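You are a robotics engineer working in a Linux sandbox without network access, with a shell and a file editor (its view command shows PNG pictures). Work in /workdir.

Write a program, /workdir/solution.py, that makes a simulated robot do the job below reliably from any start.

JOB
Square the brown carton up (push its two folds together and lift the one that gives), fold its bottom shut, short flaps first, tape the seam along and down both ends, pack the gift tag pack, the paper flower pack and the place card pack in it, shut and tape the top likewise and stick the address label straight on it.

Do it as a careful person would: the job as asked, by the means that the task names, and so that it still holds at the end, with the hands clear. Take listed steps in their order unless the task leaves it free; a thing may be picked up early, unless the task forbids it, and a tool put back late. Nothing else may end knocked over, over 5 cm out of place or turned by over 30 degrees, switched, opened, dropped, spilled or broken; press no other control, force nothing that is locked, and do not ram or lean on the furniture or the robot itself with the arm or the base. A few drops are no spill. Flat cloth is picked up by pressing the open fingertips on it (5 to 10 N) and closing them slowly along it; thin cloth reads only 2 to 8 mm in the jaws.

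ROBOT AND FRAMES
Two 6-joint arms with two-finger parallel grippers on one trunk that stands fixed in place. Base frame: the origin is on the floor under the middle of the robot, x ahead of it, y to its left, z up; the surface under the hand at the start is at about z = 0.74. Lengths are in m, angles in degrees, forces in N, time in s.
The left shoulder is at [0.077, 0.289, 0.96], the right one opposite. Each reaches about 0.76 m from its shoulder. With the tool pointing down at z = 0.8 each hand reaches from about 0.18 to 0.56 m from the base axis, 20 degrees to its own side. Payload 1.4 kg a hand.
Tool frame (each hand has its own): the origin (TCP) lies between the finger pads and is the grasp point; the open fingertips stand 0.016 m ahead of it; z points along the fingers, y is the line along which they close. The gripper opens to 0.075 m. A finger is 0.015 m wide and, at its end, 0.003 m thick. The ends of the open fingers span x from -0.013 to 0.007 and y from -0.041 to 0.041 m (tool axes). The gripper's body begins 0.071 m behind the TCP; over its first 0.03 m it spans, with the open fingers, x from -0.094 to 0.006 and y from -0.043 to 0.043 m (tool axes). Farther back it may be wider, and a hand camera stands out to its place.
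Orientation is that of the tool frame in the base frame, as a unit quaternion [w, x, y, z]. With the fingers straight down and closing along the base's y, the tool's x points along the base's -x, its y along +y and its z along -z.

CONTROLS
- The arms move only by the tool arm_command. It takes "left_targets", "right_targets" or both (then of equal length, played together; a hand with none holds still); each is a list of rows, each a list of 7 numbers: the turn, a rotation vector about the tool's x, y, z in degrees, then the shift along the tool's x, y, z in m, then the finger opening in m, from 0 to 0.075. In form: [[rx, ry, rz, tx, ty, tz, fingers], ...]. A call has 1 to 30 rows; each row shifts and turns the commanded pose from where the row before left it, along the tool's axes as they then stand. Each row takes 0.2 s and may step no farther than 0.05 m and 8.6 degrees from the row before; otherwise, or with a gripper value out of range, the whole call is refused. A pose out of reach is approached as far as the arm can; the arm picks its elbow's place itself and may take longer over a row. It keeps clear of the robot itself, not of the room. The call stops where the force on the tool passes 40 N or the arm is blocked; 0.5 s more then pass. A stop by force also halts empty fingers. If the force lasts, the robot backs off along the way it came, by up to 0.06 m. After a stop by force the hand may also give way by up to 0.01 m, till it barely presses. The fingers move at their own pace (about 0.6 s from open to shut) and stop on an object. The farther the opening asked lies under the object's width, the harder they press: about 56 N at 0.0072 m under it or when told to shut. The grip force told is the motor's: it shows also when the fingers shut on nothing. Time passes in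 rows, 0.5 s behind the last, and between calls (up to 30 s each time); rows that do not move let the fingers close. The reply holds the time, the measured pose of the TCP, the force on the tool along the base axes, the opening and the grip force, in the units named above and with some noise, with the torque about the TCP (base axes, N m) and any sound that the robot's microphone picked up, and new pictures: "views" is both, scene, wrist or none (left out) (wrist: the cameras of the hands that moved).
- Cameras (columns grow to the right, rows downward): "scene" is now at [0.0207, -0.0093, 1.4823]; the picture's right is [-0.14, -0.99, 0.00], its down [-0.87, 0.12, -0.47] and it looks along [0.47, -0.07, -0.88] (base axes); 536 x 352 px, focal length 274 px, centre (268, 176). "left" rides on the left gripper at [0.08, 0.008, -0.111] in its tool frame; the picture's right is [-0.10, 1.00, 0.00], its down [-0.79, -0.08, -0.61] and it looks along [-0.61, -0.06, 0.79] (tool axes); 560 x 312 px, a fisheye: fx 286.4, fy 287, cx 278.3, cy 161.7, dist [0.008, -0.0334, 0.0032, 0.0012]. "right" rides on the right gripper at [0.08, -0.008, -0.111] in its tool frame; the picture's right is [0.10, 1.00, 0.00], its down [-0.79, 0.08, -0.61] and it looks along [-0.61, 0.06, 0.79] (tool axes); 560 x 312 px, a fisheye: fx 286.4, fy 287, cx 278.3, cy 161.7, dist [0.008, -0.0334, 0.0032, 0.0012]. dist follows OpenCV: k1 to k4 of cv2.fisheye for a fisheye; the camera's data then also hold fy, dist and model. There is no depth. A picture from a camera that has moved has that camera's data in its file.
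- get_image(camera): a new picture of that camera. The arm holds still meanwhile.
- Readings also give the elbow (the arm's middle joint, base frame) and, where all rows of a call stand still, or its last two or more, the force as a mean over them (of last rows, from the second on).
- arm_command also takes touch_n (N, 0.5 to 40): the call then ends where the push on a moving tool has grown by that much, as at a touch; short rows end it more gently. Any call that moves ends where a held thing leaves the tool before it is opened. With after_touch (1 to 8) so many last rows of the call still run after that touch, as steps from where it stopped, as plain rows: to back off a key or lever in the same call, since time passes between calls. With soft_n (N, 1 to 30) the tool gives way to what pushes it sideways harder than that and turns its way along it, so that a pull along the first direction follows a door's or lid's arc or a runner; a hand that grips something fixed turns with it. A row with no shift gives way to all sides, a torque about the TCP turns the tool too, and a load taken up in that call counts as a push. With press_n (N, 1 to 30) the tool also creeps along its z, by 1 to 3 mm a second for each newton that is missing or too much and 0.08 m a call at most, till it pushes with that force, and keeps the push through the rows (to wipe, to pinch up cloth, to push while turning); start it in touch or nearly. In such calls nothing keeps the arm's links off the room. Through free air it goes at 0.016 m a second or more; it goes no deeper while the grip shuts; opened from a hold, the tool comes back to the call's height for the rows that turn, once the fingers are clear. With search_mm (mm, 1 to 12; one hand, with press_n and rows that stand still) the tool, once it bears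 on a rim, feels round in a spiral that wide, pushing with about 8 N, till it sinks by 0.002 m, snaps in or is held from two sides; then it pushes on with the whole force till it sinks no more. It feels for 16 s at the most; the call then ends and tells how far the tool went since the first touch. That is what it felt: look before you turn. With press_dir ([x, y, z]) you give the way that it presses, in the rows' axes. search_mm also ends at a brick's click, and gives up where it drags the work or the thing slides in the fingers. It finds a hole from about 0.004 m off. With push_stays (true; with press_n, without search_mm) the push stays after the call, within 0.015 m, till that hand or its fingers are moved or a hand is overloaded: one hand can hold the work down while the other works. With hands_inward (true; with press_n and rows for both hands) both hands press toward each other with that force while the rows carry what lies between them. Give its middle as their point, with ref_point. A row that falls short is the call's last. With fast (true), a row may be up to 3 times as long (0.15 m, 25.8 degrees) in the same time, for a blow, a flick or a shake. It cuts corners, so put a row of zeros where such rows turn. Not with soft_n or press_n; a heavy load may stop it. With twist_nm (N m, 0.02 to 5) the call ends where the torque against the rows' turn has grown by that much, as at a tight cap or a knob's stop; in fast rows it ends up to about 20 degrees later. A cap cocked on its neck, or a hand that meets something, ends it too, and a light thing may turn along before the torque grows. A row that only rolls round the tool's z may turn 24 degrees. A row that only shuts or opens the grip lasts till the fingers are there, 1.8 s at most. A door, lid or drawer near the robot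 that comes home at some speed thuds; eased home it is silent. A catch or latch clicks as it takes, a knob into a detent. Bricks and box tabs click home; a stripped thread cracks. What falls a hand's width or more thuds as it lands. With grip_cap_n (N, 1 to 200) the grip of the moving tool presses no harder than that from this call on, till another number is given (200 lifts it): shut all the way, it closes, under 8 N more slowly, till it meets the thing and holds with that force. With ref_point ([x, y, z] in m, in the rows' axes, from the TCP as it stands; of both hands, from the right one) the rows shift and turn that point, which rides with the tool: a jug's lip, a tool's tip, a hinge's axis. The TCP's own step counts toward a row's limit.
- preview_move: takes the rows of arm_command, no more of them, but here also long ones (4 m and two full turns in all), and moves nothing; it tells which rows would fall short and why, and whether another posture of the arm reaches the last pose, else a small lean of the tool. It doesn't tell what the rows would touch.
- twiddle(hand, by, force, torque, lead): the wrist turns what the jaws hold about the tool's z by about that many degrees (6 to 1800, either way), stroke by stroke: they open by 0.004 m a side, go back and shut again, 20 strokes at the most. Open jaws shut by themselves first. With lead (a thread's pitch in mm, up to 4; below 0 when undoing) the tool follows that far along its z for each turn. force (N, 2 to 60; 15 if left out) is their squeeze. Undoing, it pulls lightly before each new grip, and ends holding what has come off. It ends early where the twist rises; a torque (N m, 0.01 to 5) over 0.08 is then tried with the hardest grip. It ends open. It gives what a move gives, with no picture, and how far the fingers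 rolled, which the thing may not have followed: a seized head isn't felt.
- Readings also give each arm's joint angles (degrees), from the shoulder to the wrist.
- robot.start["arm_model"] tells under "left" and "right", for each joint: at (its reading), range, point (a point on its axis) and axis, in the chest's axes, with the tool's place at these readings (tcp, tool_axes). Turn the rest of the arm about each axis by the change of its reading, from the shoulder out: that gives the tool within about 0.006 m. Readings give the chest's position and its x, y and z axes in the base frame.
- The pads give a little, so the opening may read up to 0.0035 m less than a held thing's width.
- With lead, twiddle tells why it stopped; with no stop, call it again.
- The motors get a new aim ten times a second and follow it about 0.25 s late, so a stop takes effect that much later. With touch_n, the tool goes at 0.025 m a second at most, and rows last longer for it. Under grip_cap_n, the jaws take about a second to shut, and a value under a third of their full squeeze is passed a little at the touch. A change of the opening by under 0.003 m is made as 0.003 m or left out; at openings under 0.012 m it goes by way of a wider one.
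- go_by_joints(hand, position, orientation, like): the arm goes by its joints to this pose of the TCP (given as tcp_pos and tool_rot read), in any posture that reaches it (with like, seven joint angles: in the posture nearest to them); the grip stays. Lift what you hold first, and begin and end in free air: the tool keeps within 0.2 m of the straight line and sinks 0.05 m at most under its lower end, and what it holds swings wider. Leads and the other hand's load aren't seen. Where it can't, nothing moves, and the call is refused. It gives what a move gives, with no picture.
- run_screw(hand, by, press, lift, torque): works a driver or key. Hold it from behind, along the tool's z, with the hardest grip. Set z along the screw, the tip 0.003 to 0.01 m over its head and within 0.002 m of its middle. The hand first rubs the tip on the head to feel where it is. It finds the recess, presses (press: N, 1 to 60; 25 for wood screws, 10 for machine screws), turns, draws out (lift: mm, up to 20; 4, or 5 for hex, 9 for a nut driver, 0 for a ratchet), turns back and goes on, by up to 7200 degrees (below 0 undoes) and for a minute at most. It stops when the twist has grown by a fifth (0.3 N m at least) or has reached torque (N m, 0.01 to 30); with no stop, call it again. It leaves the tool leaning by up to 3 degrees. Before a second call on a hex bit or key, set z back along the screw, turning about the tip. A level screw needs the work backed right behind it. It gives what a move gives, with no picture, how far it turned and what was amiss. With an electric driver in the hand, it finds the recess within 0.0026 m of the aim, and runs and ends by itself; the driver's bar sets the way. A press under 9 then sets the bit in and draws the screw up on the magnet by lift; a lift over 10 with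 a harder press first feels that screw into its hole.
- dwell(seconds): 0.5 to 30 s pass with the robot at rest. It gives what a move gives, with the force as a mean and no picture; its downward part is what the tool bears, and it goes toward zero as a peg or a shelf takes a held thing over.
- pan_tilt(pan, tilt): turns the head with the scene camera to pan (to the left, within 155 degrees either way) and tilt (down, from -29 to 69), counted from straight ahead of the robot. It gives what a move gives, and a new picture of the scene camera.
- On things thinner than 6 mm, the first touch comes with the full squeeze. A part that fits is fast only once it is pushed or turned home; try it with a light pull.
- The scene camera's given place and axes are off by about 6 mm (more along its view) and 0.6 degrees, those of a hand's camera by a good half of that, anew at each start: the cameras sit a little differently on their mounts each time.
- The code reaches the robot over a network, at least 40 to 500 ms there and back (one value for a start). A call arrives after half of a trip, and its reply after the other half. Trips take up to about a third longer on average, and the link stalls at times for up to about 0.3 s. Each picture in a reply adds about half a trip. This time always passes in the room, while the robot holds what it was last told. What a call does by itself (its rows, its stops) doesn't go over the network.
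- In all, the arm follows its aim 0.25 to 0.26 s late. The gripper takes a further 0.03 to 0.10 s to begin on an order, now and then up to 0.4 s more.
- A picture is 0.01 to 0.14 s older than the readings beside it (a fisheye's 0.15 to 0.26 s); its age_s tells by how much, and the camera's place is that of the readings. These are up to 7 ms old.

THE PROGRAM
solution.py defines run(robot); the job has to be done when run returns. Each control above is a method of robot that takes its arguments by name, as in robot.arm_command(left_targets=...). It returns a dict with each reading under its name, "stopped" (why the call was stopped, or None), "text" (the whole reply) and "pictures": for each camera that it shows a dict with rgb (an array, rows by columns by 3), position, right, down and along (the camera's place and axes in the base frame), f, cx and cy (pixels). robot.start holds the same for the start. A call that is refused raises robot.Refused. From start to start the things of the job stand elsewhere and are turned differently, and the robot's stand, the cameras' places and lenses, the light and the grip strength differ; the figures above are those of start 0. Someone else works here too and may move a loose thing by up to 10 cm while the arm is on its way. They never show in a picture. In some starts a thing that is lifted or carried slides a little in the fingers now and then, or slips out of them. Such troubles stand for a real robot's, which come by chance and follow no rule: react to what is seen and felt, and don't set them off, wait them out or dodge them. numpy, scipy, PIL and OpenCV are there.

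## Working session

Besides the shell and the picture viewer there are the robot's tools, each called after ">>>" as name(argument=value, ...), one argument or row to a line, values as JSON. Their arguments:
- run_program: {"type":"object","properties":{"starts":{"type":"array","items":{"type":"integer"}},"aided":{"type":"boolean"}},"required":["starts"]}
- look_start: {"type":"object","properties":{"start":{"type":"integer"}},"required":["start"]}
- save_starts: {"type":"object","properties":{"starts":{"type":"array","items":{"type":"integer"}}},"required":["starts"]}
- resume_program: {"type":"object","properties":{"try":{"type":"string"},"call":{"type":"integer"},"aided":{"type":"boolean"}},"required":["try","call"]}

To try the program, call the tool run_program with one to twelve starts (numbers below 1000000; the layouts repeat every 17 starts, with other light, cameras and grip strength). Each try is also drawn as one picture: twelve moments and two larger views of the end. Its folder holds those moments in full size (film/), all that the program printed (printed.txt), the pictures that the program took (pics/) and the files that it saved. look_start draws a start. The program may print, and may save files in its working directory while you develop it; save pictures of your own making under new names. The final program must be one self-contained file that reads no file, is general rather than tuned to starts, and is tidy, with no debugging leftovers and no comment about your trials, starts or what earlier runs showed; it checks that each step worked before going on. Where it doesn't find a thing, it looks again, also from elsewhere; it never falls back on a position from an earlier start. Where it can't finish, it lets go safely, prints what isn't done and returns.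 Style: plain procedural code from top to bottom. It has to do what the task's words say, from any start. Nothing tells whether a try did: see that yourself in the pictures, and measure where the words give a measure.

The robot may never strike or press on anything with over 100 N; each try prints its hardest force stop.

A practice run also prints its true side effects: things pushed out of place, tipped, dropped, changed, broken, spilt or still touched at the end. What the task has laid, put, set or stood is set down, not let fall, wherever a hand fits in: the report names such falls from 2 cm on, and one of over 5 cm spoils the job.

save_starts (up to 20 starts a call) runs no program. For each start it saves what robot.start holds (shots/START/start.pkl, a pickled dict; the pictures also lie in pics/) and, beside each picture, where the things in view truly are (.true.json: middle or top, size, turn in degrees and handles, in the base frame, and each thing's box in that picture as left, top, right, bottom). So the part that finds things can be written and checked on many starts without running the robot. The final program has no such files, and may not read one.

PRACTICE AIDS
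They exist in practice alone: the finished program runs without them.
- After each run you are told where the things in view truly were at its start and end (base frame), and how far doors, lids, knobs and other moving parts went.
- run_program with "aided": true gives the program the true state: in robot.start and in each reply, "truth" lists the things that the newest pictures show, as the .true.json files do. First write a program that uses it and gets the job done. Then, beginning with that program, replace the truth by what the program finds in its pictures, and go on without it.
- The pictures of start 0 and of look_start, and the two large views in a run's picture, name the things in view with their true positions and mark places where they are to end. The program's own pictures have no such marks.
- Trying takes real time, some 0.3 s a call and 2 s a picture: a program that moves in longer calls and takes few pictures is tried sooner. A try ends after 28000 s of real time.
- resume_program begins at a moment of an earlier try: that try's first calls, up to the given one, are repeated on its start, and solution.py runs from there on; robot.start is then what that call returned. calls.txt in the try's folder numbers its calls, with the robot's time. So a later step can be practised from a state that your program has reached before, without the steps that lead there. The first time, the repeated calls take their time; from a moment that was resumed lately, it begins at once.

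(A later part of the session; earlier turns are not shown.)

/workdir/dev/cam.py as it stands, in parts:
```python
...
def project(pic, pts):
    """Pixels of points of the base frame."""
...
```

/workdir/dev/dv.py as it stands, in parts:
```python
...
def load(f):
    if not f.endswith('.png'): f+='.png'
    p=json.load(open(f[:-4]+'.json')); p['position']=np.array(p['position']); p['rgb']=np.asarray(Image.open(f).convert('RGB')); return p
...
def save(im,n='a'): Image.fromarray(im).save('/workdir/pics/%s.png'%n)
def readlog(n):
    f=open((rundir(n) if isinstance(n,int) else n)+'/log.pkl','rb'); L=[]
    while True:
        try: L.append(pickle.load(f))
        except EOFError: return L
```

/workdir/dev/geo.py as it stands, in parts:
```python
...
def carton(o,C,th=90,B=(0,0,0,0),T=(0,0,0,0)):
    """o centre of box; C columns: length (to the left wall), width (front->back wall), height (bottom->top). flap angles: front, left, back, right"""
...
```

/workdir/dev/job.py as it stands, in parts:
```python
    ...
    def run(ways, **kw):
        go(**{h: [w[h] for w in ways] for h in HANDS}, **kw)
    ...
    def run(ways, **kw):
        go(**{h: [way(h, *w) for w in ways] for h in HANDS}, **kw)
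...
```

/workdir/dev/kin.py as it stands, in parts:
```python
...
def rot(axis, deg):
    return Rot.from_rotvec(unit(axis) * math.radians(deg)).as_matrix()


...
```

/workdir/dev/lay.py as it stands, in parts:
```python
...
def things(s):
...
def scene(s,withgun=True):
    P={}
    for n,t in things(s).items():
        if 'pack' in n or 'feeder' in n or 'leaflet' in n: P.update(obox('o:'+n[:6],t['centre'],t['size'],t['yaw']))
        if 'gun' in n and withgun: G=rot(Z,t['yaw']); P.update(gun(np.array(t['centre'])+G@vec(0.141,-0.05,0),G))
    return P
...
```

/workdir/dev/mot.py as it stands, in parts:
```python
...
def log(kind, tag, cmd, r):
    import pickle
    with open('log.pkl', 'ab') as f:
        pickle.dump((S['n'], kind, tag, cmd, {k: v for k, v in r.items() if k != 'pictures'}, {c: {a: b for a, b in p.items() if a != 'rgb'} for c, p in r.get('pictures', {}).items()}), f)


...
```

>>> resume_program(
  try="runs/044_start0",
  call=168,
  aided=true,
)

```text
start 0: the program ran to its end; ended at 526 s after 106 calls; force stops 3, the hardest at 51 N; side effects: none; picture: runs/060_start0/film.png
truly, at the start (base frame, m): brown carton middle [0.417, -0.15, 0.742], turned -90.0 degrees; gift tag pack middle [0.37, 0.026, 0.752], turned 28.0 degrees; brown carton inside top [0.377, -0.15, 0.818], turned -90.0 degrees; paper flower pack middle [0.328, 0.137, 0.757], turned -158.0 degrees; place card pack middle [0.443, 0.137, 0.755], turned -147.0 degrees; address label middle [0.544, 0.1, 0.815], turned -90.0 degrees; brown carton front bottom flap middle [0.333, -0.15, 0.742], turned to 0.0 degrees (shut 90.0, open 0.0); brown carton left bottom flap middle [0.337, -0.115, 0.748], turned to 0.0 degrees (shut 90.0, open 0.0);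 brown carton back bottom flap middle [0.333, -0.3, 0.751], turned to 0.0 degrees (shut 90.0, open 0.0); brown carton left wall middle [0.417, -0.115, 0.748], turned to 2.0 degrees (shut 90.0, open 0.0); brown carton back wall middle [0.417, -0.3, 0.751], turned to 178.0 degrees (shut 90.0, open 0.0); brown carton front top flap middle [0.501, -0.15, 0.742], turned to 0.0 degrees (shut 90.0, open 0.0); brown carton left top flap middle [0.497, -0.115, 0.748], turned to 0.0 degrees (shut 90.0, open 0.0); brown carton back top flap middle [0.501, -0.3, 0.751], turned to 0.0 degrees (shut 90.0, open 0.0); label feeder middle [0.577, 0.1, 0.777], turned -90.0 degrees; blue tape gun middle [0.457, -0.515, 0.769], turned 0.0 degrees
truly, at the end (base frame, m): brown carton middle [0.449, -0.062, 0.788], turned -93.0 degrees; gift tag pack middle [0.279, 0.071, 0.752], turned 57.0 degrees; brown carton inside top [0.372, -0.058, 0.748], turned -93.0 degrees; paper flower pack middle [0.318, 0.155, 0.757], turned -177.0 degrees; place card pack middle [0.443, 0.137, 0.755], turned -147.0 degrees; address label middle [0.54, 0.107, 0.815], turned -95.0 degrees; brown carton back top flap middle [0.286, -0.06, 0.87], turned to -13.0 degrees (shut 90.0, open 0.0); brown carton front top flap middle [0.434, -0.061, 0.869], turned to 21.9 degrees (shut 90.0, open 0.0); brown carton left top flap middle [0.377, 0.013, 0.83], turned to 88.6 degrees (shut 90.0, open 0.0); brown carton right top flap middle [0.366, -0.134, 0.83], turned to 89.6 degrees (shut 90.0, open 0.0); brown carton back wall middle [0.295, -0.06, 0.787], turned to 92.5 degrees (shut 90.0, open 0.0); brown carton right wall middle [0.366, -0.173, 0.788], turned to 87.5 degrees (shut 90.0, open 0.0); brown carton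 left bottom flap middle [0.377, 0.013, 0.746], turned to 89.7 degrees (shut 90.0, open 0.0); brown carton front bottom flap middle [0.411, -0.06, 0.742], turned to 89.8 degrees (shut 90.0, open 0.0); brown carton back bottom flap middle [0.333, -0.062, 0.742], turned to 89.8 degrees (shut 90.0, open 0.0); brown carton right bottom flap middle [0.367, -0.134, 0.746], turned to 89.7 degrees (shut 90.0, open 0.0)
truly, parts that move: brown carton front bottom flap turns from 90 (shut) to 0 (open) degrees: 0 at the start, 0 to 90.1 on the way, 89.8 at the end; brown carton left bottom flap turns from 90 (shut) to 0 (open) degrees: 0 at the start, 0 to 92.4 on the way, 89.7 at the end; brown carton back bottom flap turns from 90 (shut) to 0 (open) degrees: 0 at the start, 0 to 90.1 on the way, 89.8 at the end; brown carton left wall turns from 90 (shut) to 0 (open) degrees: 2 at the start, 2 to 87.5 on the way, 87.5 at the end; brown carton back wall turns from 90 (shut) to 0 (open) degrees: 178 at the start, 92.5 to 178 on the way, 92.5 at the end; brown carton front top flap turns from 90 (shut) to 0 (open) degrees: 0 at the start, -25.2 to 39.4 on the way, 21.9 at the end; brown carton left top flap turns from 90 (shut) to 0 (open) degrees: 0 at the start, -46.8 to 148.8 on the way, 88.6 at the end; brown carton back top flap turns from 90 (shut) to 0 (open) degrees: 0 at the start, -29.1 to 3.4 on the way, -13 at the end
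 the arm can: row 6 (row 6: joint 4 at its end (1 is at the shoulder); short by 0.022 m and 0.0 degrees)
   !! reach right -47.3 [  51.   60.   51.   59.   93. -162.]
     right hand out of reach, approached as far as the arm can: row 7 (row 7: joint 6 at its end (1 is at the shoulder); short by 0.003 m and 2.0 degrees)
   !! reach right -64.9 [  51.   64.   14.   93.   93. -162.]
     right hand out of reach, approached as far as the arm can: row 1 (row 1: joint 6 at its end (1 is at the shoulder); short by 0.022 m and 7.0 degrees)
   !! reach right -61.7 [ 40.  30. 100.  52.  95. 177.]
     right hand out of reach, approached as far as the arm can: row 1 (row 1: joint 6 at its end (1 is at the shoulder); short by 0.01 m and 8.0 degrees)
    [('gift ', [0.301, 0.067, 0.752], 67.0, 0), ('paper', [0.319, 0.151, 0.757], -173.0, 0), ('place', [0.443, 0.137, 0.755], -147.0, 0)]
   !! reach right -2.3 [  50.   51.   65.   71.   94. -117.]
   !! reach right -61.7 [ 40.  29.  99.  53.  95. 177.]
     right hand out of reach, approached as far as the arm can: row 1 (row 1: joint 6 at its end (1 is at the shoulder); short by 0.01 m and 8.0 degrees)
    [('gift ', [0.298, 0.068, 0.752], 70.0, 0), ('paper', [0.319, 0.152, 0.757], -174.0, 0), ('place', [0.443, 0.137, 0.755], -147.0, 0)]
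     wall [87.5] [0.447, -0.069, 0.789] -108.0 90 in [0.374, -0.045, 0.748] bB 90 fB 90 lB 90 rB 90 bT -13 fT -10 lT -24 rT -2 []
     wall [87.5] [0.447, -0.069, 0.789] -108.0 90 in [0.374, -0.045, 0.748] bB 90 fB 90 lB 90 rB 90 bT -13 fT -10 lT -24 rT -2 []
left [-0.0484 -0.0732  0.1808]
right [ 0.0329 -0.0967  0.1659]
    90 wall [87.5] [0.447, -0.069, 0.787] -109.0 90 in [0.374, -0.044, 0.748] bB 90 lB 90 rB 90 bT -13 fT -10 lT 93 rT 98 []
    over wall [87.5] [0.447, -0.069, 0.788] -109.0 90 in [0.374, -0.044, 0.748] bB 90 fB 90 lB 90 rB 90 fT -10 lT 149 rT 150 []
    rest after 6 wall [87.5] [0.446, -0.069, 0.788] -109.0 90 in [0.374, -0.044, 0.748] fB 90 lB 90 rB 90 bT -13 fT -10 lT 89 rT 90 []
    20 wall [87.5] [0.448, -0.066, 0.787] -110.0 90 in [0.376, -0.039, 0.748] bB 90 fB 90 rB 90 bT -9 fT 2 lT 89 rT 90 []
    45 wall [87.5] [0.448, -0.066, 0.787] -110.0 90 in [0.376, -0.039, 0.748] bB 90 fB 90 rB 90 bT -9 fT 12 lT 89 rT 90 []
    90 wall [87.5] [0.463, -0.07, 0.786] -107.0 78 in [0.383, -0.046, 0.762] bB 90 fB 90 rB 90 bT -9 fT 39 lT 89 rT 122 []
    rest wall [87.5] [0.449, -0.062, 0.788] -93.0 90 in [0.372, -0.058, 0.748] bB 90 fB 90 lB 90 bT -13 fT 22 lT 89 rT 90 []
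```

```bash
cd /workdir; cut -c1-200 runs/060_start0/printed.txt | head -48; python3 dev/v.py 60 4 0.6 f0:12
```

```text
     wall [87.4] [0.491, -0.173, 0.861] 94.0 90 in [0.414, -0.179, 0.901] bB 90 fB 90 lB 92 rB 90 bT 3 lT -0 rT -0 []
    free wall [87.4] [0.359, -0.164, 0.787] 85.0 90 in None bB 90 lB 90 rB 90 bT 3 fT 1 lT 1 rT 1 []
     wall [87.4] [0.359, -0.164, 0.787] 85.0 90 in None bB 90 lB 90 rB 90 bT 3 fT 1 lT 1 rT 1 []
    rest wall [87.4] [0.359, -0.164, 0.787] 85.0 90 in None bB 90 fB 90 lB 90 rB 90 bT -13 fT -11 lT 1 rT 1 []
    45 wall [87.4] [0.359, -0.164, 0.787] 85.0 90 in None bB 90 lB 90 rB 90 bT -13 fT -11 lT -47 rT -48 []
    rest wall [87.4] [0.359, -0.164, 0.787] 85.0 90 in None bB 90 fB 90 lB 90 rB 90 bT -13 fT -11 lT -24 rT -24 []
     wall [87.4] [0.359, -0.164, 0.787] 85.0 90 in None bB 90 fB 90 lB 90 rB 90 bT -13 fT -11 lT -24 rT -24 []
[ 0.4342 -0.1706  0.    ] -5.0 195
gift tag pack 13.856283100895851
   !! reach right -10.3 [45. 61. 26. 93. 90. 17.]
#196 t421  r [ 0.408 -0.007  0.925] e [ 38. -33. 123.] [ 8. -0.  8.] F [2.7, 3.1, -1.0] g 0.0747 0.0
     right hand out of reach, approached as far as the arm can: row 18 (row 18: joint 4 at its end (1 is at the shoulder); short by 0.01 m and 2.0 degrees)
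#197 t422  r [0.363 0.013 0.839] e [ -7. -13.  37.] [-1.  0. -0.] F [-0.1, -1.0, -0.1] g 0.0747 1.1
     stopped in row 4 (right hand): the force on the tool passed its limit at 46 N (the readings are from after the stop); the commanded pose is now the measured one
#198 t423  r [0.363 0.009 0.802] e [ 0. -3.  3.] [-1.  0. -1.] F [-1.9, -1.4, 4.8] g 0.0749 1.1
#199 t425  r [0.362 0.008 0.8  ] e [-1. -4.  0.] [-1.  1. -0.] F [1.1, 2.4, 3.0] g 0.0488 0.3
#200 t426  r [0.37  0.026 0.822] e [-0. -0.  0.] [ 0. -0.  0.] F [-4.9, -5.2, 0.9] g 0.0488 0.1
   !! reach right -36.3 [ 45.  63.  14. 104.  90.  17.]
#201 t427  r [0.384 0.039 0.909] e [-61. 208. -56.] [ 14.  12. -56.] F [-7.1, -7.1, -2.3] g 0.0488 0.0
     right hand out of reach, approached as far as the arm can: row 3 (row 3: joint 4 at its end (1 is at the shoulder); short by 0.018 m and 0.0 degrees)
#202 pic right
#203 t431  r [ 0.432 -0.163  0.837] e [-31.   7.  57.] [ 4.  2. -2.] F [-0.4, 0.2, 12.9] g 0.0477 0.0
     the right forearm leant on something, up to 4 N | stopped in row 14 (right hand): the force on the tool passed its limit at 51 N (the readings are from after the stop); the commanded pose is now 
#204 pic right
#205 pic scene
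    [('gift ', [0.37, 0.026, 0.752], 28.0, 0), ('paper', [0.328, 0.137, 0.757], -158.0, 0), ('place', [0.443, 0.137, 0.755], -147.0, 0)]
#206 t437  r [ 0.428 -0.16   0.84 ] e [-4.  3.  3.] [ 1.  1. -1.] F [2.8, 2.2, 21.2] g 0.0595 0.2
     the right forearm leant on something, up to 8 N
#207 t438  r [ 0.43  -0.158  0.84 ] e [ -16.   10. -110.] [ 5.  4. -3.] F [5.1, 2.2, 20.6] g 0.0617 0.0
     the right forearm leant on something, up to 7 N | stopped in row 3 (right hand): the force on the tool passed its limit at 49 N (the readings are from after the stop); the commanded pose is now t
#208 pic right
#209 pic scene
    [('gift ', [0.37, 0.026, 0.752], 28.0, 0), ('paper', [0.328, 0.137, 0.757], -158.0, 0), ('place', [0.443, 0.137, 0.755], -147.0, 0)]
#210 pic scene
     wall [87.4] [0.4, -0.191, 0.845] 118.0 77 in [0.48, -0.159, 0.833] bB 90 fB 90 lB 90 rB 90 bT -26 fT -11 rT -23 []
     wall [87.4] [0.401, -0.191, 0.845] 119.0 78 in [0.481, -0.16, 0.832] bB 90 fB 90 lB 90 rB 90 bT -24 fT -12 rT -23 []
paper flower pack 7.85109038197065
   !! reach right -10.2 [58. 66. 14. 92. 96. 35.]
     right hand out of reach, approached as far as the arm can: row 21 (row 21: the arm would meet the other arm; short by 0.027 m and 0.0 degrees) | the right forearm leant on something, up to 6 N | 
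     right hand out of reach, approached as far as the arm can: row 1 (row 1: the arm would meet the other arm; short by 0.03 m and 0.0 degrees)
     right hand out of reach, approached as far as the arm can: row 1 (row 1: the arm would meet the other arm; short by 0.019 m and 0.0 degrees)
     right hand out of reach, approached as far as the arm can: row 1 (row 1: the arm would meet the other arm; short by 0.021 m and 1.0 degrees)
   !! reach right -49.1 [58. 63. 14. 95. 96. 35.]
     right hand out of reach, approached as far as the arm can: row 1 (row 1: joint 4 at its end (1 is at the shoulder); short by 0.021 m and 0.0 degrees)
    [('gift ', [0.315, 0.063, 0.752], 67.0, 0), ('paper', [0.321, 0.148, 0.757], -169.0, 0), ('place', [0.443, 0.137, 0.755], -147.0, 0)]
   !! reach right -0.2 [ 25.  13.  99.  83.  91. -94.]
     stopped in row 3 (right hand): the held thing left the tool; the commanded pose is now the measured one
    [('gift ', [0.315, 0.063, 0.752], 67.0, 0), ('paper', [0.321, 0.148, 0.757], -169.0, 0), ('place', [0.443, 0.137, 0.755], -147.0, 0)]
/workdir/runs/060_start0 37 (1536, 720)
```

View /workdir/pics/a.png

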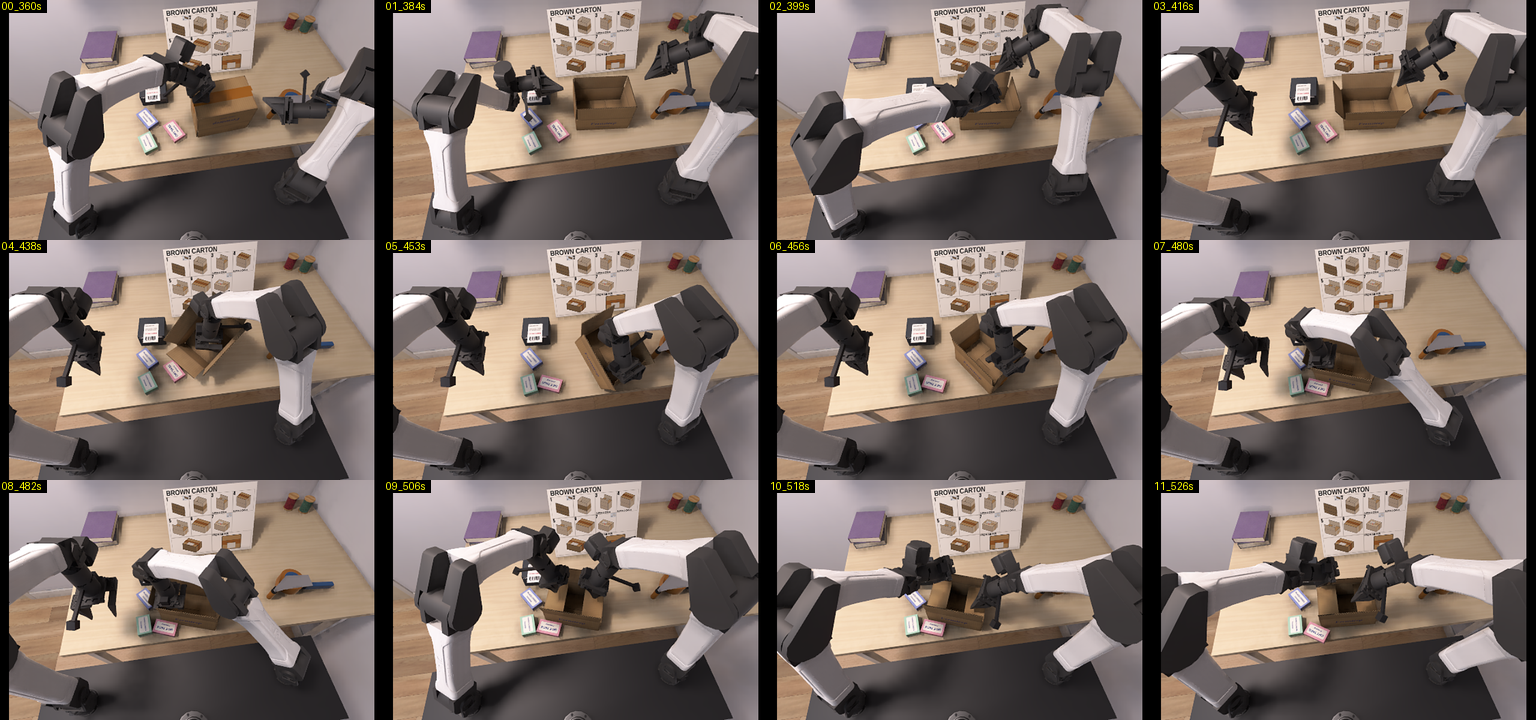

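```bash
cd /workdir
sed -n 40,99p dev/geo.py | cut -c1-220; cat dev/dv.py; cat > /tmp/l.py <<'E'
exec(open('/workdir/dev/lay.py').read().split("if __name__")[0])
for s in range(17):
    T=things(s)
    def f(n): 
        t=T.get(n); return '(%.2f %.2f %4d)'%(t['centre'][0],t['centre'][1],t['yaw']) if t else '-'
    lf=[n for n in T if 'leaflet' in n]
    print(s,'C',f('brown carton'),'G',f('blue tape gun'),'F',f('label feeder'),'g',f('gift tag pack'),'f',f('paper flower pack'),'p',f('place card pack'),[(n[-10:],T[n]['centre'][:2],T[n]['yaw']) for n in T if not any(k in n for k in ('gun','feeder','pack','address')) and not n.startswith('brown carton') or 'leaflet' in n])
E
python3 /tmp/l.py
```

```text
    P={}
    for k,n in enumerate('flbr'):
        a,b=c[k],c[(k+1)%4]; e=unit(b-a); inn=np.cross(Z,e)
        P['c:'+n]=np.array([p+inn*w+Z*z for p in (a,b) for w in (0,t) for z in (-H/2,H/2)])
        for s,A,nm in ((-1,B,'B'),(1,T,'T')):
            an=math.radians(A[k]); f=Z*s*math.cos(an)+inn*math.sin(an); nn=inn*math.cos(an)-Z*s*math.sin(an)
            P['c:'+n+nm]=np.array([p+Z*s*(H/2-0.003*(k%2))+f*u+nn*w for p in (a+e*0.003,b-e*0.003) for w in (0,t) for u in (0,fl)])
    return {k:v@C.T+o for k,v in P.items()}
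def obox(name,c,size,yaw):
    s=np.array(size)/2; return {name:boxpts(-s,s)@rot(Z,yaw).T+np.array(c)}
def scene(s,withgun=True):
    P={}
    T={}
    for f in glob.glob('/workdir/shots/%d/pics/*.true.json'%s):
        for t in json.load(open(f))['things']: T[t['name']]=t
    for n,t in T.items():
        if 'pack' in n or 'feeder' in n or 'leaflet' in n: P.update(obox('o:'+n[:6],t['centre'],t['size'],t['yaw']))
        if 'gun' in n and withgun: G=rot(Z,t['yaw']); P.update(gun(np.array(t['centre'])+G@vec(0.141,-0.05,0),G))
    return P
def _samp(v):
    H=ConvexHull(v); pts=[v]
    for s in H.simplices:
        for a,b in ((0,1),(1,2),(0,2)):
            n=int(np.linalg.norm(v[s[a]]-v[s[b]])/0.006)+1
            pts.append(v[s[a]]+np.linspace(0,1,n+1)[:,None]*(v[s[b]]-v[s[a]]))
    return np.vstack(pts),H.equations
def clash(A,B,tol=0.005):
    out=[]
    SA={k:None for k in A}; SB={k:None for k in B}
    for a,va in A.items():
        for b,vb in B.items():
            if (va.min(0)-tol>vb.max(0)).any() or (vb.min(0)-tol>va.max(0)).any(): continue
            if SA[a] is None: SA[a]=_samp(va)
            if SB[b] is None: SB[b]=_samp(vb)
            d=min((SA[a][0]@SB[b][1][:,:3].T+SB[b][1][:,3]).max(1).min(),(SB[b][0]@SA[a][1][:,:3].T+SA[a][1][:,3]).max(1).min())
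            if d<tol: out.append('%s-%s %.0f'%(a,b,d*1000))
    return out
def lowest(A):
    k=min(A,key=lambda k:A[k][:,2].min()); return k,round(float(A[k][:,2].min()-0.74)*1000)
COL={'l':(90,200,90),'r':(220,90,90),'c':(210,170,110),'g':(90,120,230),'o':(170,170,170)}
def draw(P,view,centre=(0.38,-0.15,0.85),size=420,scale=700):
    F={'top':np.array([-Y,-X,-Z]),'back':np.array([-Y,-Z,X]),'right':np.array([X,-Z,Y])}[view] if isinstance(view,str) else None
    if F is None:
        a=unit(view); r=unit(np.cross(a,Z)); F=np.array([r,np.cross(a,r),a])
    im=np.full((size,size,3),255,np.uint8); zb=np.full((size,size),9.0,np.float32)
    P=dict(P); P['t:']=boxpts((0.27,-0.8,0.72),(0.9,0.45,0.74))
    gy,gx=np.mgrid[:size,:size]
    for k,v in P.items():
        c=(v-centre)@F.T; uv=c[:,:2]*scale+size/2; H=ConvexHull(c)
        for s,e in zip(H.simplices,H.equations):
            if e[2]>-1e-4: continue
            m=np.zeros((size,size),np.uint8); cv2.fillConvexPoly(m,np.round(uv[s]).astype(np.int32),1); m=m>0
            d=np.clip(-(e[0]*(gx[m]-size/2)/scale+e[1]*(gy[m]-size/2)/scale+e[3])/e[2],c[s,2].min(),c[s,2].max())
            ok=d<zb[m]; idx=(gy[m][ok],gx[m][ok]); zb[idx]=d[ok]
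            im[idx]=np.array(COL.get(k[0],(240,230,210)))*(0.65+0.35*abs(e[:3]@unit([0.3,0.5,0.8])))
    ed=np.abs(cv2.Laplacian(zb,cv2.CV_32F))>0.004; im[ed]=im[ed]//2
    return im
def show(Ps,views=('top','back','right'),**kw):
    if isinstance(Ps,dict): Ps=[Ps]
    save(np.vstack([np.hstack([draw(P,v,**kw) for v in views]) for P in Ps]))
import json, glob, pickle, os
exec(open('/workdir/dev/kin.py').read()); exec(open('/workdir/dev/cam.py').read())
from PIL import Image
np.set_printoptions(precision=4, suppress=True, linewidth=200)
def rundir(n): return glob.glob('/workdir/runs/%03d_*'%n)[0]
def load(f):
    if not f.endswith('.png'): f+='.png'
    p=json.load(open(f[:-4]+'.json')); p['position']=np.array(p['position']); p['rgb']=np.asarray(Image.open(f).convert('RGB')); return p
def topdown(pic,x0,x1,y0,y1,z,res=0.0005,grid=0.01):
    xs=np.arange(x1,x0,-res); ys=np.arange(y1,y0,-res)
    P=np.stack(np.meshgrid(xs,ys,indexing='ij')+[np.full((len(xs),len(ys)),z)] if False else [*np.meshgrid(xs,ys,indexing='ij'),np.full((len(xs),len(ys)),z)],-1)
    uv=project(pic,P).astype(np.float32)
    im=cv2.remap(pic['rgb'],uv[...,0],uv[...,1],cv2.INTER_CUBIC)
    im=(np.clip(im/255.,0,1)**0.7*255).astype('uint8')
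    if grid:
        for x in np.arange(np.ceil(x0/grid)*grid,x1,grid):
            for y in np.arange(np.ceil(y0/grid)*grid,y1,grid):
                cv2.circle(im,(int(round((y1-y)/res)),int(round((x1-x)/res))),1,(0,255,0),-1)
        for x in np.arange(np.ceil(x0/grid/2)*grid*2,x1,grid*2): cv2.putText(im,'%.2f'%x,(0,int((x1-x)/res)+4),0,0.4,(255,255,0))
        for y in np.arange(np.ceil(y0/grid/2)*grid*2,y1,grid*2): cv2.putText(im,'%.2f'%y,(int((y1-y)/res)-16,10),0,0.35,(255,255,0))
    return im
def save(im,n='a'): Image.fromarray(im).save('/workdir/pics/%s.png'%n)
def readlog(n):
    f=open((rundir(n) if isinstance(n,int) else n)+'/log.pkl','rb'); L=[]
    while True:
        try: L.append(pickle.load(f))
        except EOFError: return L
0 C (0.42 -0.15  -90) G (0.46 -0.52    0) F (0.58 0.10  -90) g (0.37 0.03   28) f (0.33 0.14 -158) p (0.44 0.14 -147) []
1 C (0.42 -0.05  -90) G (0.46 -0.41    0) F (0.58 0.20  -90) g (0.33 0.12   93) f (0.31 0.29  103) p (0.43 0.18 -134) []
2 C (0.40 -0.13  -94) G (0.40 -0.48    3) F (0.56 0.10  -92) g (0.26 0.03   57) f (0.29 0.16 -113) p (0.41 0.14  158) []
3 C (0.32 -0.20  -59) G (0.49 -0.54   11) F (0.53 0.13  -94) g (0.26 0.06  -83) f (0.28 0.21  104) p (0.39 0.13  -81) []
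4 C (0.44 -0.18  -88) G (0.49 -0.52   -2) F (0.60 0.11  -97) g (0.34 0.04  -52) f (0.34 0.19   14) p (0.46 0.09  -79) []
5 C (0.46 -0.12  -90) G (0.44 -0.54   -2) F (0.60 0.15  -57) g (0.34 0.10  160) f (0.34 0.22 -131) p (0.46 0.12   68) [('on leaflet', [0.778, -0.216], -89.0)]
6 C (0.43 -0.21  -85) G (0.50 -0.57    4) F - g (0.31 -0.03  -80) f (0.35 0.14   76) p (0.46 0.10   61) []
7 C (0.47 -0.18  -90) G (0.50 -0.57    3) F - g (0.34 -0.01   26) f (0.34 0.15 -107) p (0.44 0.04   97) []
8 C (0.30 -0.14  -86) G (0.36 -0.49   -4) F (0.52 0.10  -79) g (0.22 0.04  -95) f (0.21 0.16 -102) p (0.33 0.09  113) []
9 C (0.50 -0.19 -118) G - F - g (0.37 -0.00 -171) f (0.40 0.14 -117) p (0.51 0.03  -94) []
10 C (0.46 -0.27  -79) G - F - g (0.34 -0.06  -29) f (0.30 0.10   27) p (0.43 0.09 -105) []
11 C (0.52 -0.17  -92) G - F - g (0.36 0.01  104) f (0.41 0.17  100) p (0.49 0.03  106) []
12 C (0.43 -0.23  -81) G (0.49 -0.56    7) F - g (0.38 -0.00 -114) f (0.36 0.12  -82) p (0.50 0.03   55) []
13 C (0.51 -0.06  -77) G (0.51 -0.39    7) F (0.68 0.20 -107) g (0.39 0.11 -101) f (0.39 0.26   97) p (0.50 0.21  158) []
14 C (0.45 -0.19  -78) G - F (0.56 0.06  -79) g (0.32 -0.05 -176) f (0.33 0.13  -53) p (0.44 0.10 -104) []
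15 C (0.32 -0.05  -90) G - F (0.48 0.20  -90) g (0.21 0.12   43) f (0.20 0.26   -1) p (0.34 0.15    9) [('on leaflet', [0.677, -0.1], -90.0)]
16 C (0.42 -0.16 -101) G - F (0.55 0.16  -78) g (0.34 0.07  -80) f (0.32 0.24 -119) p (0.43 0.14  -91) []
```

```bash
cd /workdir; python3 - <<'E'
import glob
from PIL import Image, ImageDraw
ims=[]
for s in range(17):
    f=sorted(glob.glob('shots/%d/pics/*scene.png'%s))[0]
    im=Image.open(f).convert('RGB').resize((384,252),Image.LANCZOS); ImageDraw.Draw(im).text((4,2),str(s),fill=(255,255,0)); ims.append(im)
for s in (5,8,9):
    f=sorted(glob.glob('runs/021_start%d/pics/*scene.png'%s))[-1]
    im=Image.open(f).convert('RGB').resize((384,252),Image.LANCZOS); ImageDraw.Draw(im).text((4,2),'clear %d'%s,fill=(255,255,0)); ims.append(im)
M=Image.new('RGB',(384*4,252*5))
for k,im in enumerate(ims): M.paste(im,((k%4)*384,(k//4)*252))
M.save('pics/a.png')
E
```

```text
(no output)
```

View /workdir/pics/a.png

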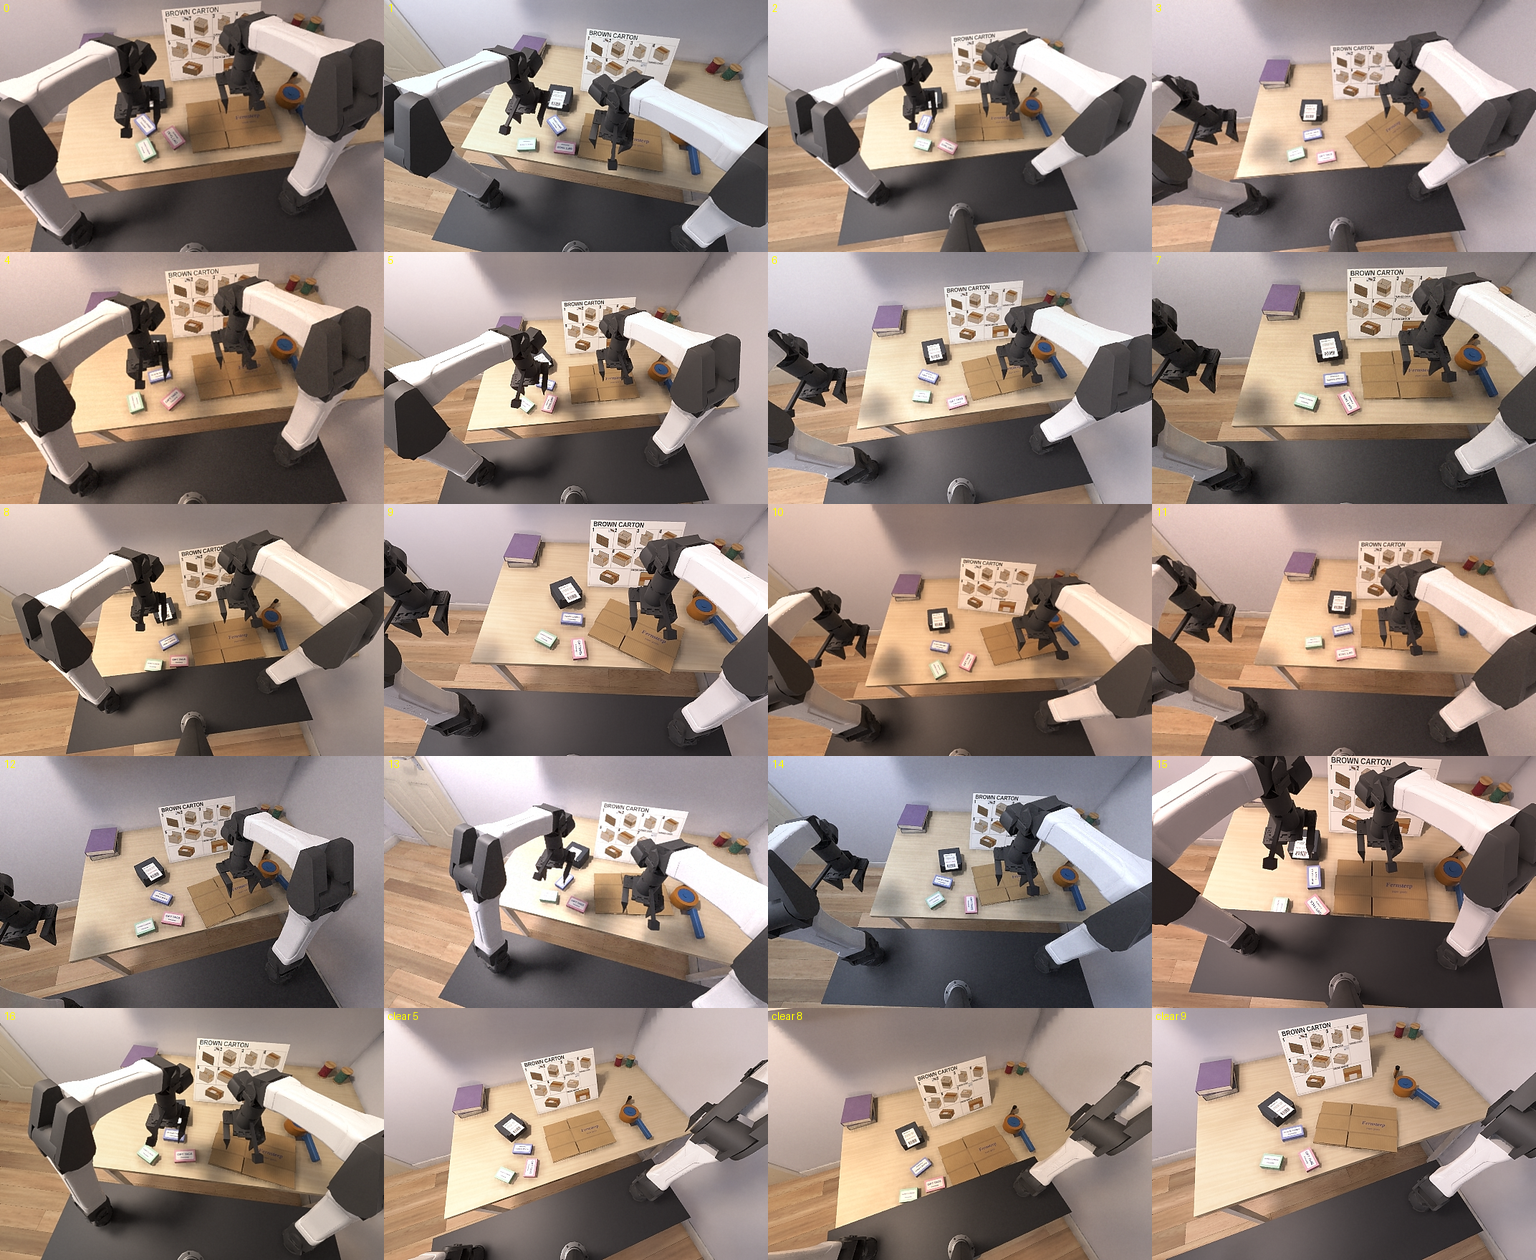

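```bash
cd /workdir; ls shots/3/pics; python3 - <<'E'
import json
d=json.load(open('shots/3/pics/000_right.true.json'))
print(d.keys())
for t in d['things'][:3]: print(t)
print(open('shots/3/pics/000_right.json').read()[:600])
exec(open('dev/dv.py').read())
L=readlog(60)
for e in L:
    if e[1]=='pic' and e[2]=='right': print(e[4]['truth'][:2]); print(e[5]); break
E
ls runs/060_start0 runs/060_start0/pics | head -30
```

```text
000_left.json
000_left.png
000_left.true.json
000_right.json
000_right.png
000_right.true.json
000_scene.json
000_scene.png
000_scene.true.json
dict_keys(['time_s', 'things'])
{'name': 'brown carton', 'centre': [0.323, -0.203, 0.742], 'size': [0.22, 0.091, 0.004], 'yaw': -59.0, 'tilt': 0, 'foot_top_z': [0.74, 0.743]}
{'name': 'gift tag pack', 'centre': [0.259, 0.058, 0.752], 'size': [0.092, 0.056, 0.024], 'yaw': -83.0, 'tilt': 0, 'foot_top_z': [0.74, 0.764], 'box': [438, 19, 507, 72]}
{'name': 'brown carton inside', 'top': [0.289, -0.223, 0.818], 'size': [0.208, 0.138], 'yaw': -59.0}
{"position": [0.2381, -0.243, 1.1284], "right": [-0.1007, 0.995, 0.0041], "down": [0.7871, 0.0771, 0.6121], "along": [0.6086, 0.0648, -0.7908], "f": 286.4, "cx": 278.3, "cy": 161.7, "fy": 287.0, "dist": [0.008, -0.0334, 0.0032, 0.0012], "model": "fisheye", "age_s": 0.243}
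[{'name': 'brown carton', 'centre': [0.381, -0.131, 0.861], 'size': [0.22, 0.091, 0.004], 'yaw': 108.0, 'tilt': 88, 'foot_top_z': [0.742, 0.979]}, {'name': 'gift tag pack', 'centre': [0.37, 0.026, 0.752], 'size': [0.092, 0.056, 0.024], 'yaw': 28.0, 'tilt': 0, 'foot_top_z': [0.74, 0.764]}]
{'right': {'position': array([ 0.3115, -0.0119,  1.0115]), 'right': array([-0.5603,  0.828 ,  0.0229]), 'down': array([0.6159, 0.3979, 0.68  ]), 'along': array([ 0.5539,  0.395 , -0.7329]), 'f': 286.4, 'cx': 278.3, 'cy': 161.7, 'fy': 287.0, 'dist': array([ 0.008 , -0.0334,  0.0032,  0.0012]), 'model': 'fisheye', 'age_s': 0.186}}
runs/060_start0:
calls.txt
film
film.png
log.pkl
pics
printed.txt
solution.py
state.pkl

runs/060_start0/pics:
225_right.json
225_right.png
229_scene.json
229_scene.png
240_scene.json
240_scene.png
241_scene.json
241_scene.png
247_scene.json
247_scene.png
251_scene.json
251_scene.png
253_scene.json
253_scene.png
255_scene.json
255_scene.png
262_right.json
262_right.png
264_right.json
```

```bash
cd /workdir; cat dev/sph.py | cut -c1-240; cat dev/sv.py; python3 - <<'E'
import pickle
s=pickle.load(open('shots/3/start.pkl','rb'))
print(s.keys()); print(s['text'][:1500])
for j in s['arm_model']['right'] if isinstance(s['arm_model']['right'],list) else s['arm_model']['right'].items(): print(j)
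E
```

```text
exec(open('/workdir/dev/lay.py').read().split("if __name__")[0])
exec(open('/workdir/dev/mot.py').read())
def seg(a,b,r,n): return np.column_stack([np.linspace(a,b,n),np.full(n,r)])
def hand_sph(h,g):
    L=[]
    for s in (1,-1):
        L+=[(-0.001,s*(g/2+0.002),0.010,0.007),(-0.008,s*(g/2+0.004),-0.005,0.012),(-0.014,s*(g/2+0.005),-0.025,0.018),(-0.012,s*(g/2+0.008),-0.05,0.018),(-0.045,s*(g/2+0.008),-0.045,0.018),(-0.08,s*(g/2+0.008),-0.06,0.016)]
    L+=[(x,y,-0.081,0.019) for x in (-0.08,-0.045,-0.01) for y in (-0.028,0,0.028)]
    L+=[(-0.045,0,z,0.03) for z in (-0.115,-0.14,-0.17)]+[(0.03,0,-0.122,0.006),(0.055,0,-0.122,0.006),(0.088,0.008*SIDE[h],-0.121,0.025)]
    return np.array(L)
def arm_sph(h,p,R,g=0.0):
    H=hand_sph(h,g); H[:,:3]=H[:,:3]@R.T+p
    q,m=ik(h,p,R); _,_,(sh,el,w4,w5)=fk(h,q,True)
    A=rot(Z,-SIDE[h]*q[0]); up=A@rot(Y,q[1]+q[2]+q[3])@-X; fu=A@rot(Y,q[1]+q[2])@-X
    return np.vstack([H,seg(w5+up*0.04,w5+up*0.085,0.035,2),seg(w4,w4,0.048,1),seg(el+fu*0.06,w4,0.036,7),seg(sh,el,0.045,6),seg(el+fu*0.02,el+fu*0.02,0.072,1)]),m,q
GS=np.array([(0,0,z,0.016) for z in (-0.015,0.015)]+[(-0.02,0.012,z,0.016) for z in (-0.015,0.015)]+[(-0.108+0.035*math.cos(a),0.0575+0.035*math.sin(a),0,0.032) for a in np.arange(6)*1.047]+[(x,0.033,0,0.02) for x in (-0.19,-0.22,-0.25,-0.2
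def gun_sph(o,G):
    H=GS.copy(); H[:,:3]=H[:,:3]@G.T+o; return H
def dist(A,B): return (np.linalg.norm(A[:,None,:3]-B[None,:,:3],axis=2)-A[:,None,3]-B[None,:,3]).min()
def boxd(A,c,R,half):
    e=np.abs((A[:,:3]-c)@R)-half
    return (np.linalg.norm(np.maximum(e,0),axis=1)+np.minimum(e.max(1),0)-A[:,3]).min()
PLATE=(vec(-0.1,0,0.85),np.eye(3),vec(0.25,0.41,0.05))
def run(robot):
    init(robot); S['quiet'] = 1
    W = {h: jway(h, vec(0.15, SIDE[h] * 0.56, 1.0), rot(Z, SIDE[h] * 70) @ DOWN) for h in HANDS}
    go(**W, turn=8.5, step=0.045)
    r = robot.pan_tilt(pan=-20, tilt=58)
    log('pic', 'scene', None, r)
dict_keys(['stopped', 'text', 't', 'left_tcp_pos', 'left_tool_rot', 'left_ft_force', 'left_ft_torque', 'left_finger_gap', 'left_gripper_force', 'left_joint angles', 'left_elbow', 'right_tcp_pos', 'right_tool_rot', 'right_ft_force', 'right_ft_torque', 'right_finger_gap', 'right_gripper_force', 'right_joint angles', 'right_elbow', 'chest position', 'chest axes', 'head pan, tilt', 'pictures', 'arm_model'])
t: 0.0
left_tcp_pos: [0.2866, 0.4212, 0.956]
left_tool_rot: [0.0, -0.002, 1.0, 0.003]
left_ft_force: [0.2, 0.9, 0.6]
left_ft_torque: [0.01, -0.04, -0.01]
left_finger_gap: 0.0751
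left_gripper_force: 0.0
left_joint angles: [-24.0, 5.4, 0.0, 104.4, 70.0, 90.3, -23.7]
left_elbow: [0.1009, 0.3179, 1.2228]
right_tcp_pos: [0.3181, -0.234, 1.019]
right_tool_rot: [0.0, -0.001, 1.0, 0.002]
right_ft_force: [0.0, 0.0, 0.5]
right_ft_torque: [-0.01, -0.02, -0.04]
right_finger_gap: 0.0751
right_gripper_force: 0.1
right_joint angles: [12.2, 8.6, 0.0, 86.4, 84.9, 89.8, 12.1]
right_elbow: [0.1181, -0.2867, 1.2209]
chest position: [0.0, 0.0, 0.9599]
chest axes: [[1.0, 0.0, 0.0], [0.0, 1.0, 0.0], [0.0, 0.0, 1.0]]
head pan, tilt: [-4.8, 60.5]
('at', [12.21, 8.59, 0.0, 86.45, 84.9, 89.78, 12.11])
('range', [[-148.0, 173.0], [-88.0, 118.0], [0.0, 0.0], [2.0, 175.0], [-88.0, 88.0], [2.0, 178.0], [-118.0, 118.0]])
('point', [[0.06, -0.3, -0.0409], [0.0795, -0.2957, 0.0], [0.0795, -0.2957, 0.0], [0.1181, -0.2874, 0.261], [0.3617, -0.2347, 0.2993], [0.4004, -0.2263, 0.2254], [0.3618, -0.2345, 0.19]])
('axis', [[0.0, 0.0, 1.0], [-0.2115, 0.9774, 0.0], [0.0, 0.0, 0.0], [-0.2115, 0.9774, 0.0], [-0.2115, 0.9774, 0.0], [-0.9774, -0.2115, -0.0012], [0.0003, 0.0041, -1.0]])
('slides', [False, False, False, False, False, False, False])
('tcp', [0.3179, -0.2341, 0.059])
('tool_axes', [[-1.0, -0.0018, -0.0003], [-0.0018, 1.0, 0.0041], [0.0003, 0.0041, -1.0]])
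```

```bash
cd /workdir; cat > /tmp/t.py <<'E'
exec(open('/workdir/dev/dv.py').read())
fs=sorted(glob.glob('/workdir/runs/021_start5/pics/*scene.png')); p=load(fs[-1])
a=cv2.resize(p['rgb'],None,fx=2,fy=2,interpolation=cv2.INTER_CUBIC)[60:560,60:1000]
p=load('/workdir/shots/0/pics/000_right'); b=p['rgb']
p=load('/workdir/shots/9/pics/000_right'); c=p['rgb']
b=np.hstack([b,c])[:,:940]
save(np.vstack([a,b]))
E
python3 /tmp/t.py
```

```text
(no output)
```

View /workdir/pics/a.png

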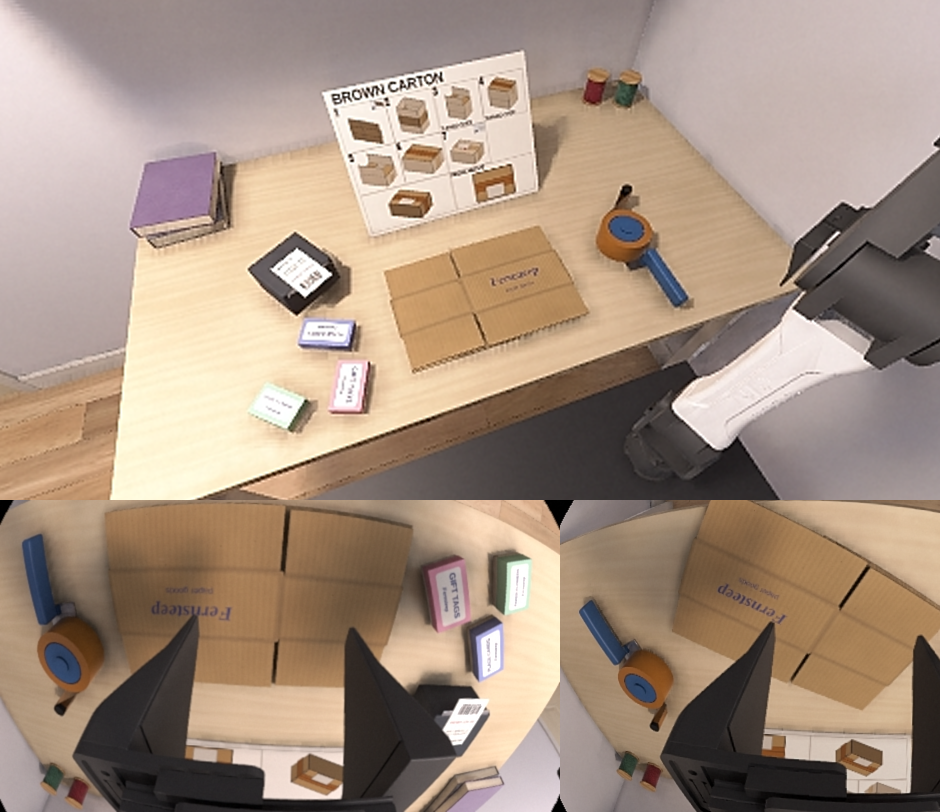

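```bash
cd /workdir; cat > /tmp/t.py <<'E'
exec(open('/workdir/dev/lay.py').read().split("if __name__")[0])
def feat(rgb):
    l=np.log(rgb.astype(np.float32)+8)
    return np.dstack([l[...,0]-l[...,2], l[...,1]-(l[...,0]+l[...,2])/2, l.mean(2)])
def samp(p,F,pts):
    uv=project(p,np.array(pts)); ok=(uv[:,0]>2)&(uv[:,0]<F.shape[1]-3)&(uv[:,1]>2)&(uv[:,1]<F.shape[0]-3)
    uv=uv[ok].round().astype(int); return F[uv[:,1],uv[:,0]]
for s in range(17):
    T=things(s); c=T['brown carton']; R=rot(Z,c['yaw'])
    out=[]
    for cam in ('scene','right'):
        p=load('/workdir/shots/%d/pics/000_%s'%(s,cam)); F=feat(p['rgb'])
        g=np.array([(x,y,0.008) for x in np.linspace(-0.09,0.24,15) for y in np.linspace(-0.1,0.1,11)])@R.T+c['centre']
        a=samp(p,F,g); a=a[(a[:,2]>3.9)&(a[:,0]>np.percentile(a[:,0],50)-0.2)]
        g=np.array([(x,y,0.74) for x in np.linspace(c['centre'][0]-0.1,c['centre'][0]+0.15,25) for y in np.linspace(-0.6,0.4,60)])
        b=samp(p,F,g); b=b[b[:,2]>np.percentile(b[:,2],60)]
        m=np.median(b,0)
        out.append('%s table %s card-table %s sd %s'%(cam[0],m.round(2),(np.median(a,0)-m).round(2),(1.48*np.median(np.abs(a-np.median(a,0)),0)).round(2)))
    print(s,*out)
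E
python3 /tmp/t.py
```

```text
0 s table [0.34 0.02 5.32] card-table [ 0.31  0.02 -0.67] sd [0.04 0.01 0.17] r table [0.27 0.02 5.38] card-table [ 0.32  0.01 -0.65] sd [0.04 0.01 0.17]
1 s table [0.07 0.01 5.36] card-table [ 0.43  0.03 -0.63] sd [0.04 0.01 0.16] r table [0.34 0.01 5.31] card-table [ 0.32  0.02 -0.5 ] sd [0.02 0.02 0.12]
2 s table [0.22 0.03 5.44] card-table [ 0.35  0.01 -0.63] sd [0.03 0.01 0.16] r table [0.22 0.03 5.4 ] card-table [ 0.33  0.02 -0.63] sd [0.03 0.01 0.16]
3 s table [0.29 0.   5.36] card-table [ 0.28  0.03 -0.42] sd [0.02 0.01 0.07] r table [0.22 0.   5.46] card-table [ 0.31  0.03 -0.41] sd [0.02 0.01 0.07]
4 s table [0.42 0.03 5.34] card-table [ 0.31  0.01 -0.74] sd [0.06 0.02 0.21] r table [0.32 0.04 5.35] card-table [ 0.3   0.02 -0.77] sd [0.04 0.01 0.19]
5 s table [0.32 0.03 5.36] card-table [ 0.3   0.02 -0.43] sd [0.02 0.01 0.13] r table [0.32 0.04 5.33] card-table [ 0.34  0.02 -0.48] sd [0.02 0.01 0.13]
6 s table [0.21 0.03 5.44] card-table [ 0.33  0.02 -0.42] sd [0.02 0.01 0.07] r table [0.24 0.02 5.43] card-table [ 0.33  0.02 -0.44] sd [0.01 0.01 0.07]
7 s table [0.29 0.03 5.35] card-table [ 0.3   0.03 -0.46] sd [0.02 0.01 0.09] r table [0.28 0.04 5.44] card-table [ 0.35  0.01 -0.46] sd [0.02 0.01 0.08]
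8 s table [0.39 0.04 5.36] card-table [ 0.32  0.02 -0.65] sd [0.04 0.01 0.13] r table [0.36 0.04 5.37] card-table [ 0.3   0.02 -0.65] sd [0.04 0.01 0.14]
9 s table [0.27 0.02 5.39] card-table [ 0.32  0.02 -0.48] sd [0.02 0.01 0.09] r table [0.31 0.03 5.28] card-table [ 0.31  0.02 -0.45] sd [0.02 0.01 0.08]
10 s table [0.49 0.02 5.28] card-table [ 0.3   0.03 -0.45] sd [0.02 0.01 0.07] r table [0.39 0.02 5.2 ] card-table [ 0.3   0.03 -0.47] sd [0.02 0.01 0.09]
11 s table [0.38 0.02 5.38] card-table [ 0.35  0.02 -0.46] sd [0.02 0.01 0.07] r table [0.36 0.03 5.33] card-table [ 0.31  0.02 -0.46] sd [0.02 0.01 0.08]
12 s table [0.26 0.01 5.29] card-table [ 0.29  0.03 -0.47] sd [0.02 0.01 0.09] r table [0.28 0.01 5.23] card-table [ 0.29  0.03 -0.49] sd [0.02 0.01 0.11]
13 s table [0.18 0.01 5.48] card-table [ 0.33  0.03 -0.45] sd [0.03 0.01 0.2 ] r table [0.22 0.02 5.36] card-table [ 0.32  0.02 -0.42] sd [0.02 0.01 0.09]
14 s table [0.13 0.01 5.31] card-table [ 0.27  0.03 -0.44] sd [0.02 0.01 0.09] r table [0.17 0.01 5.17] card-table [ 0.28  0.03 -0.43] sd [0.02 0.01 0.09]
15 s table [ 0.3  -0.    5.35] card-table [ 0.35  0.01 -0.72] sd [0.04 0.01 0.16] r table [0.22 0.02 5.47] card-table [ 0.39 -0.   -0.81] sd [0.04 0.01 0.14]
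16 s table [0.3  0.04 5.34] card-table [ 0.34  0.02 -0.76] sd [0.05 0.01 0.17] r table [0.34 0.04 5.34] card-table [ 0.36  0.02 -0.82] sd [0.04 0.01 0.23]
```

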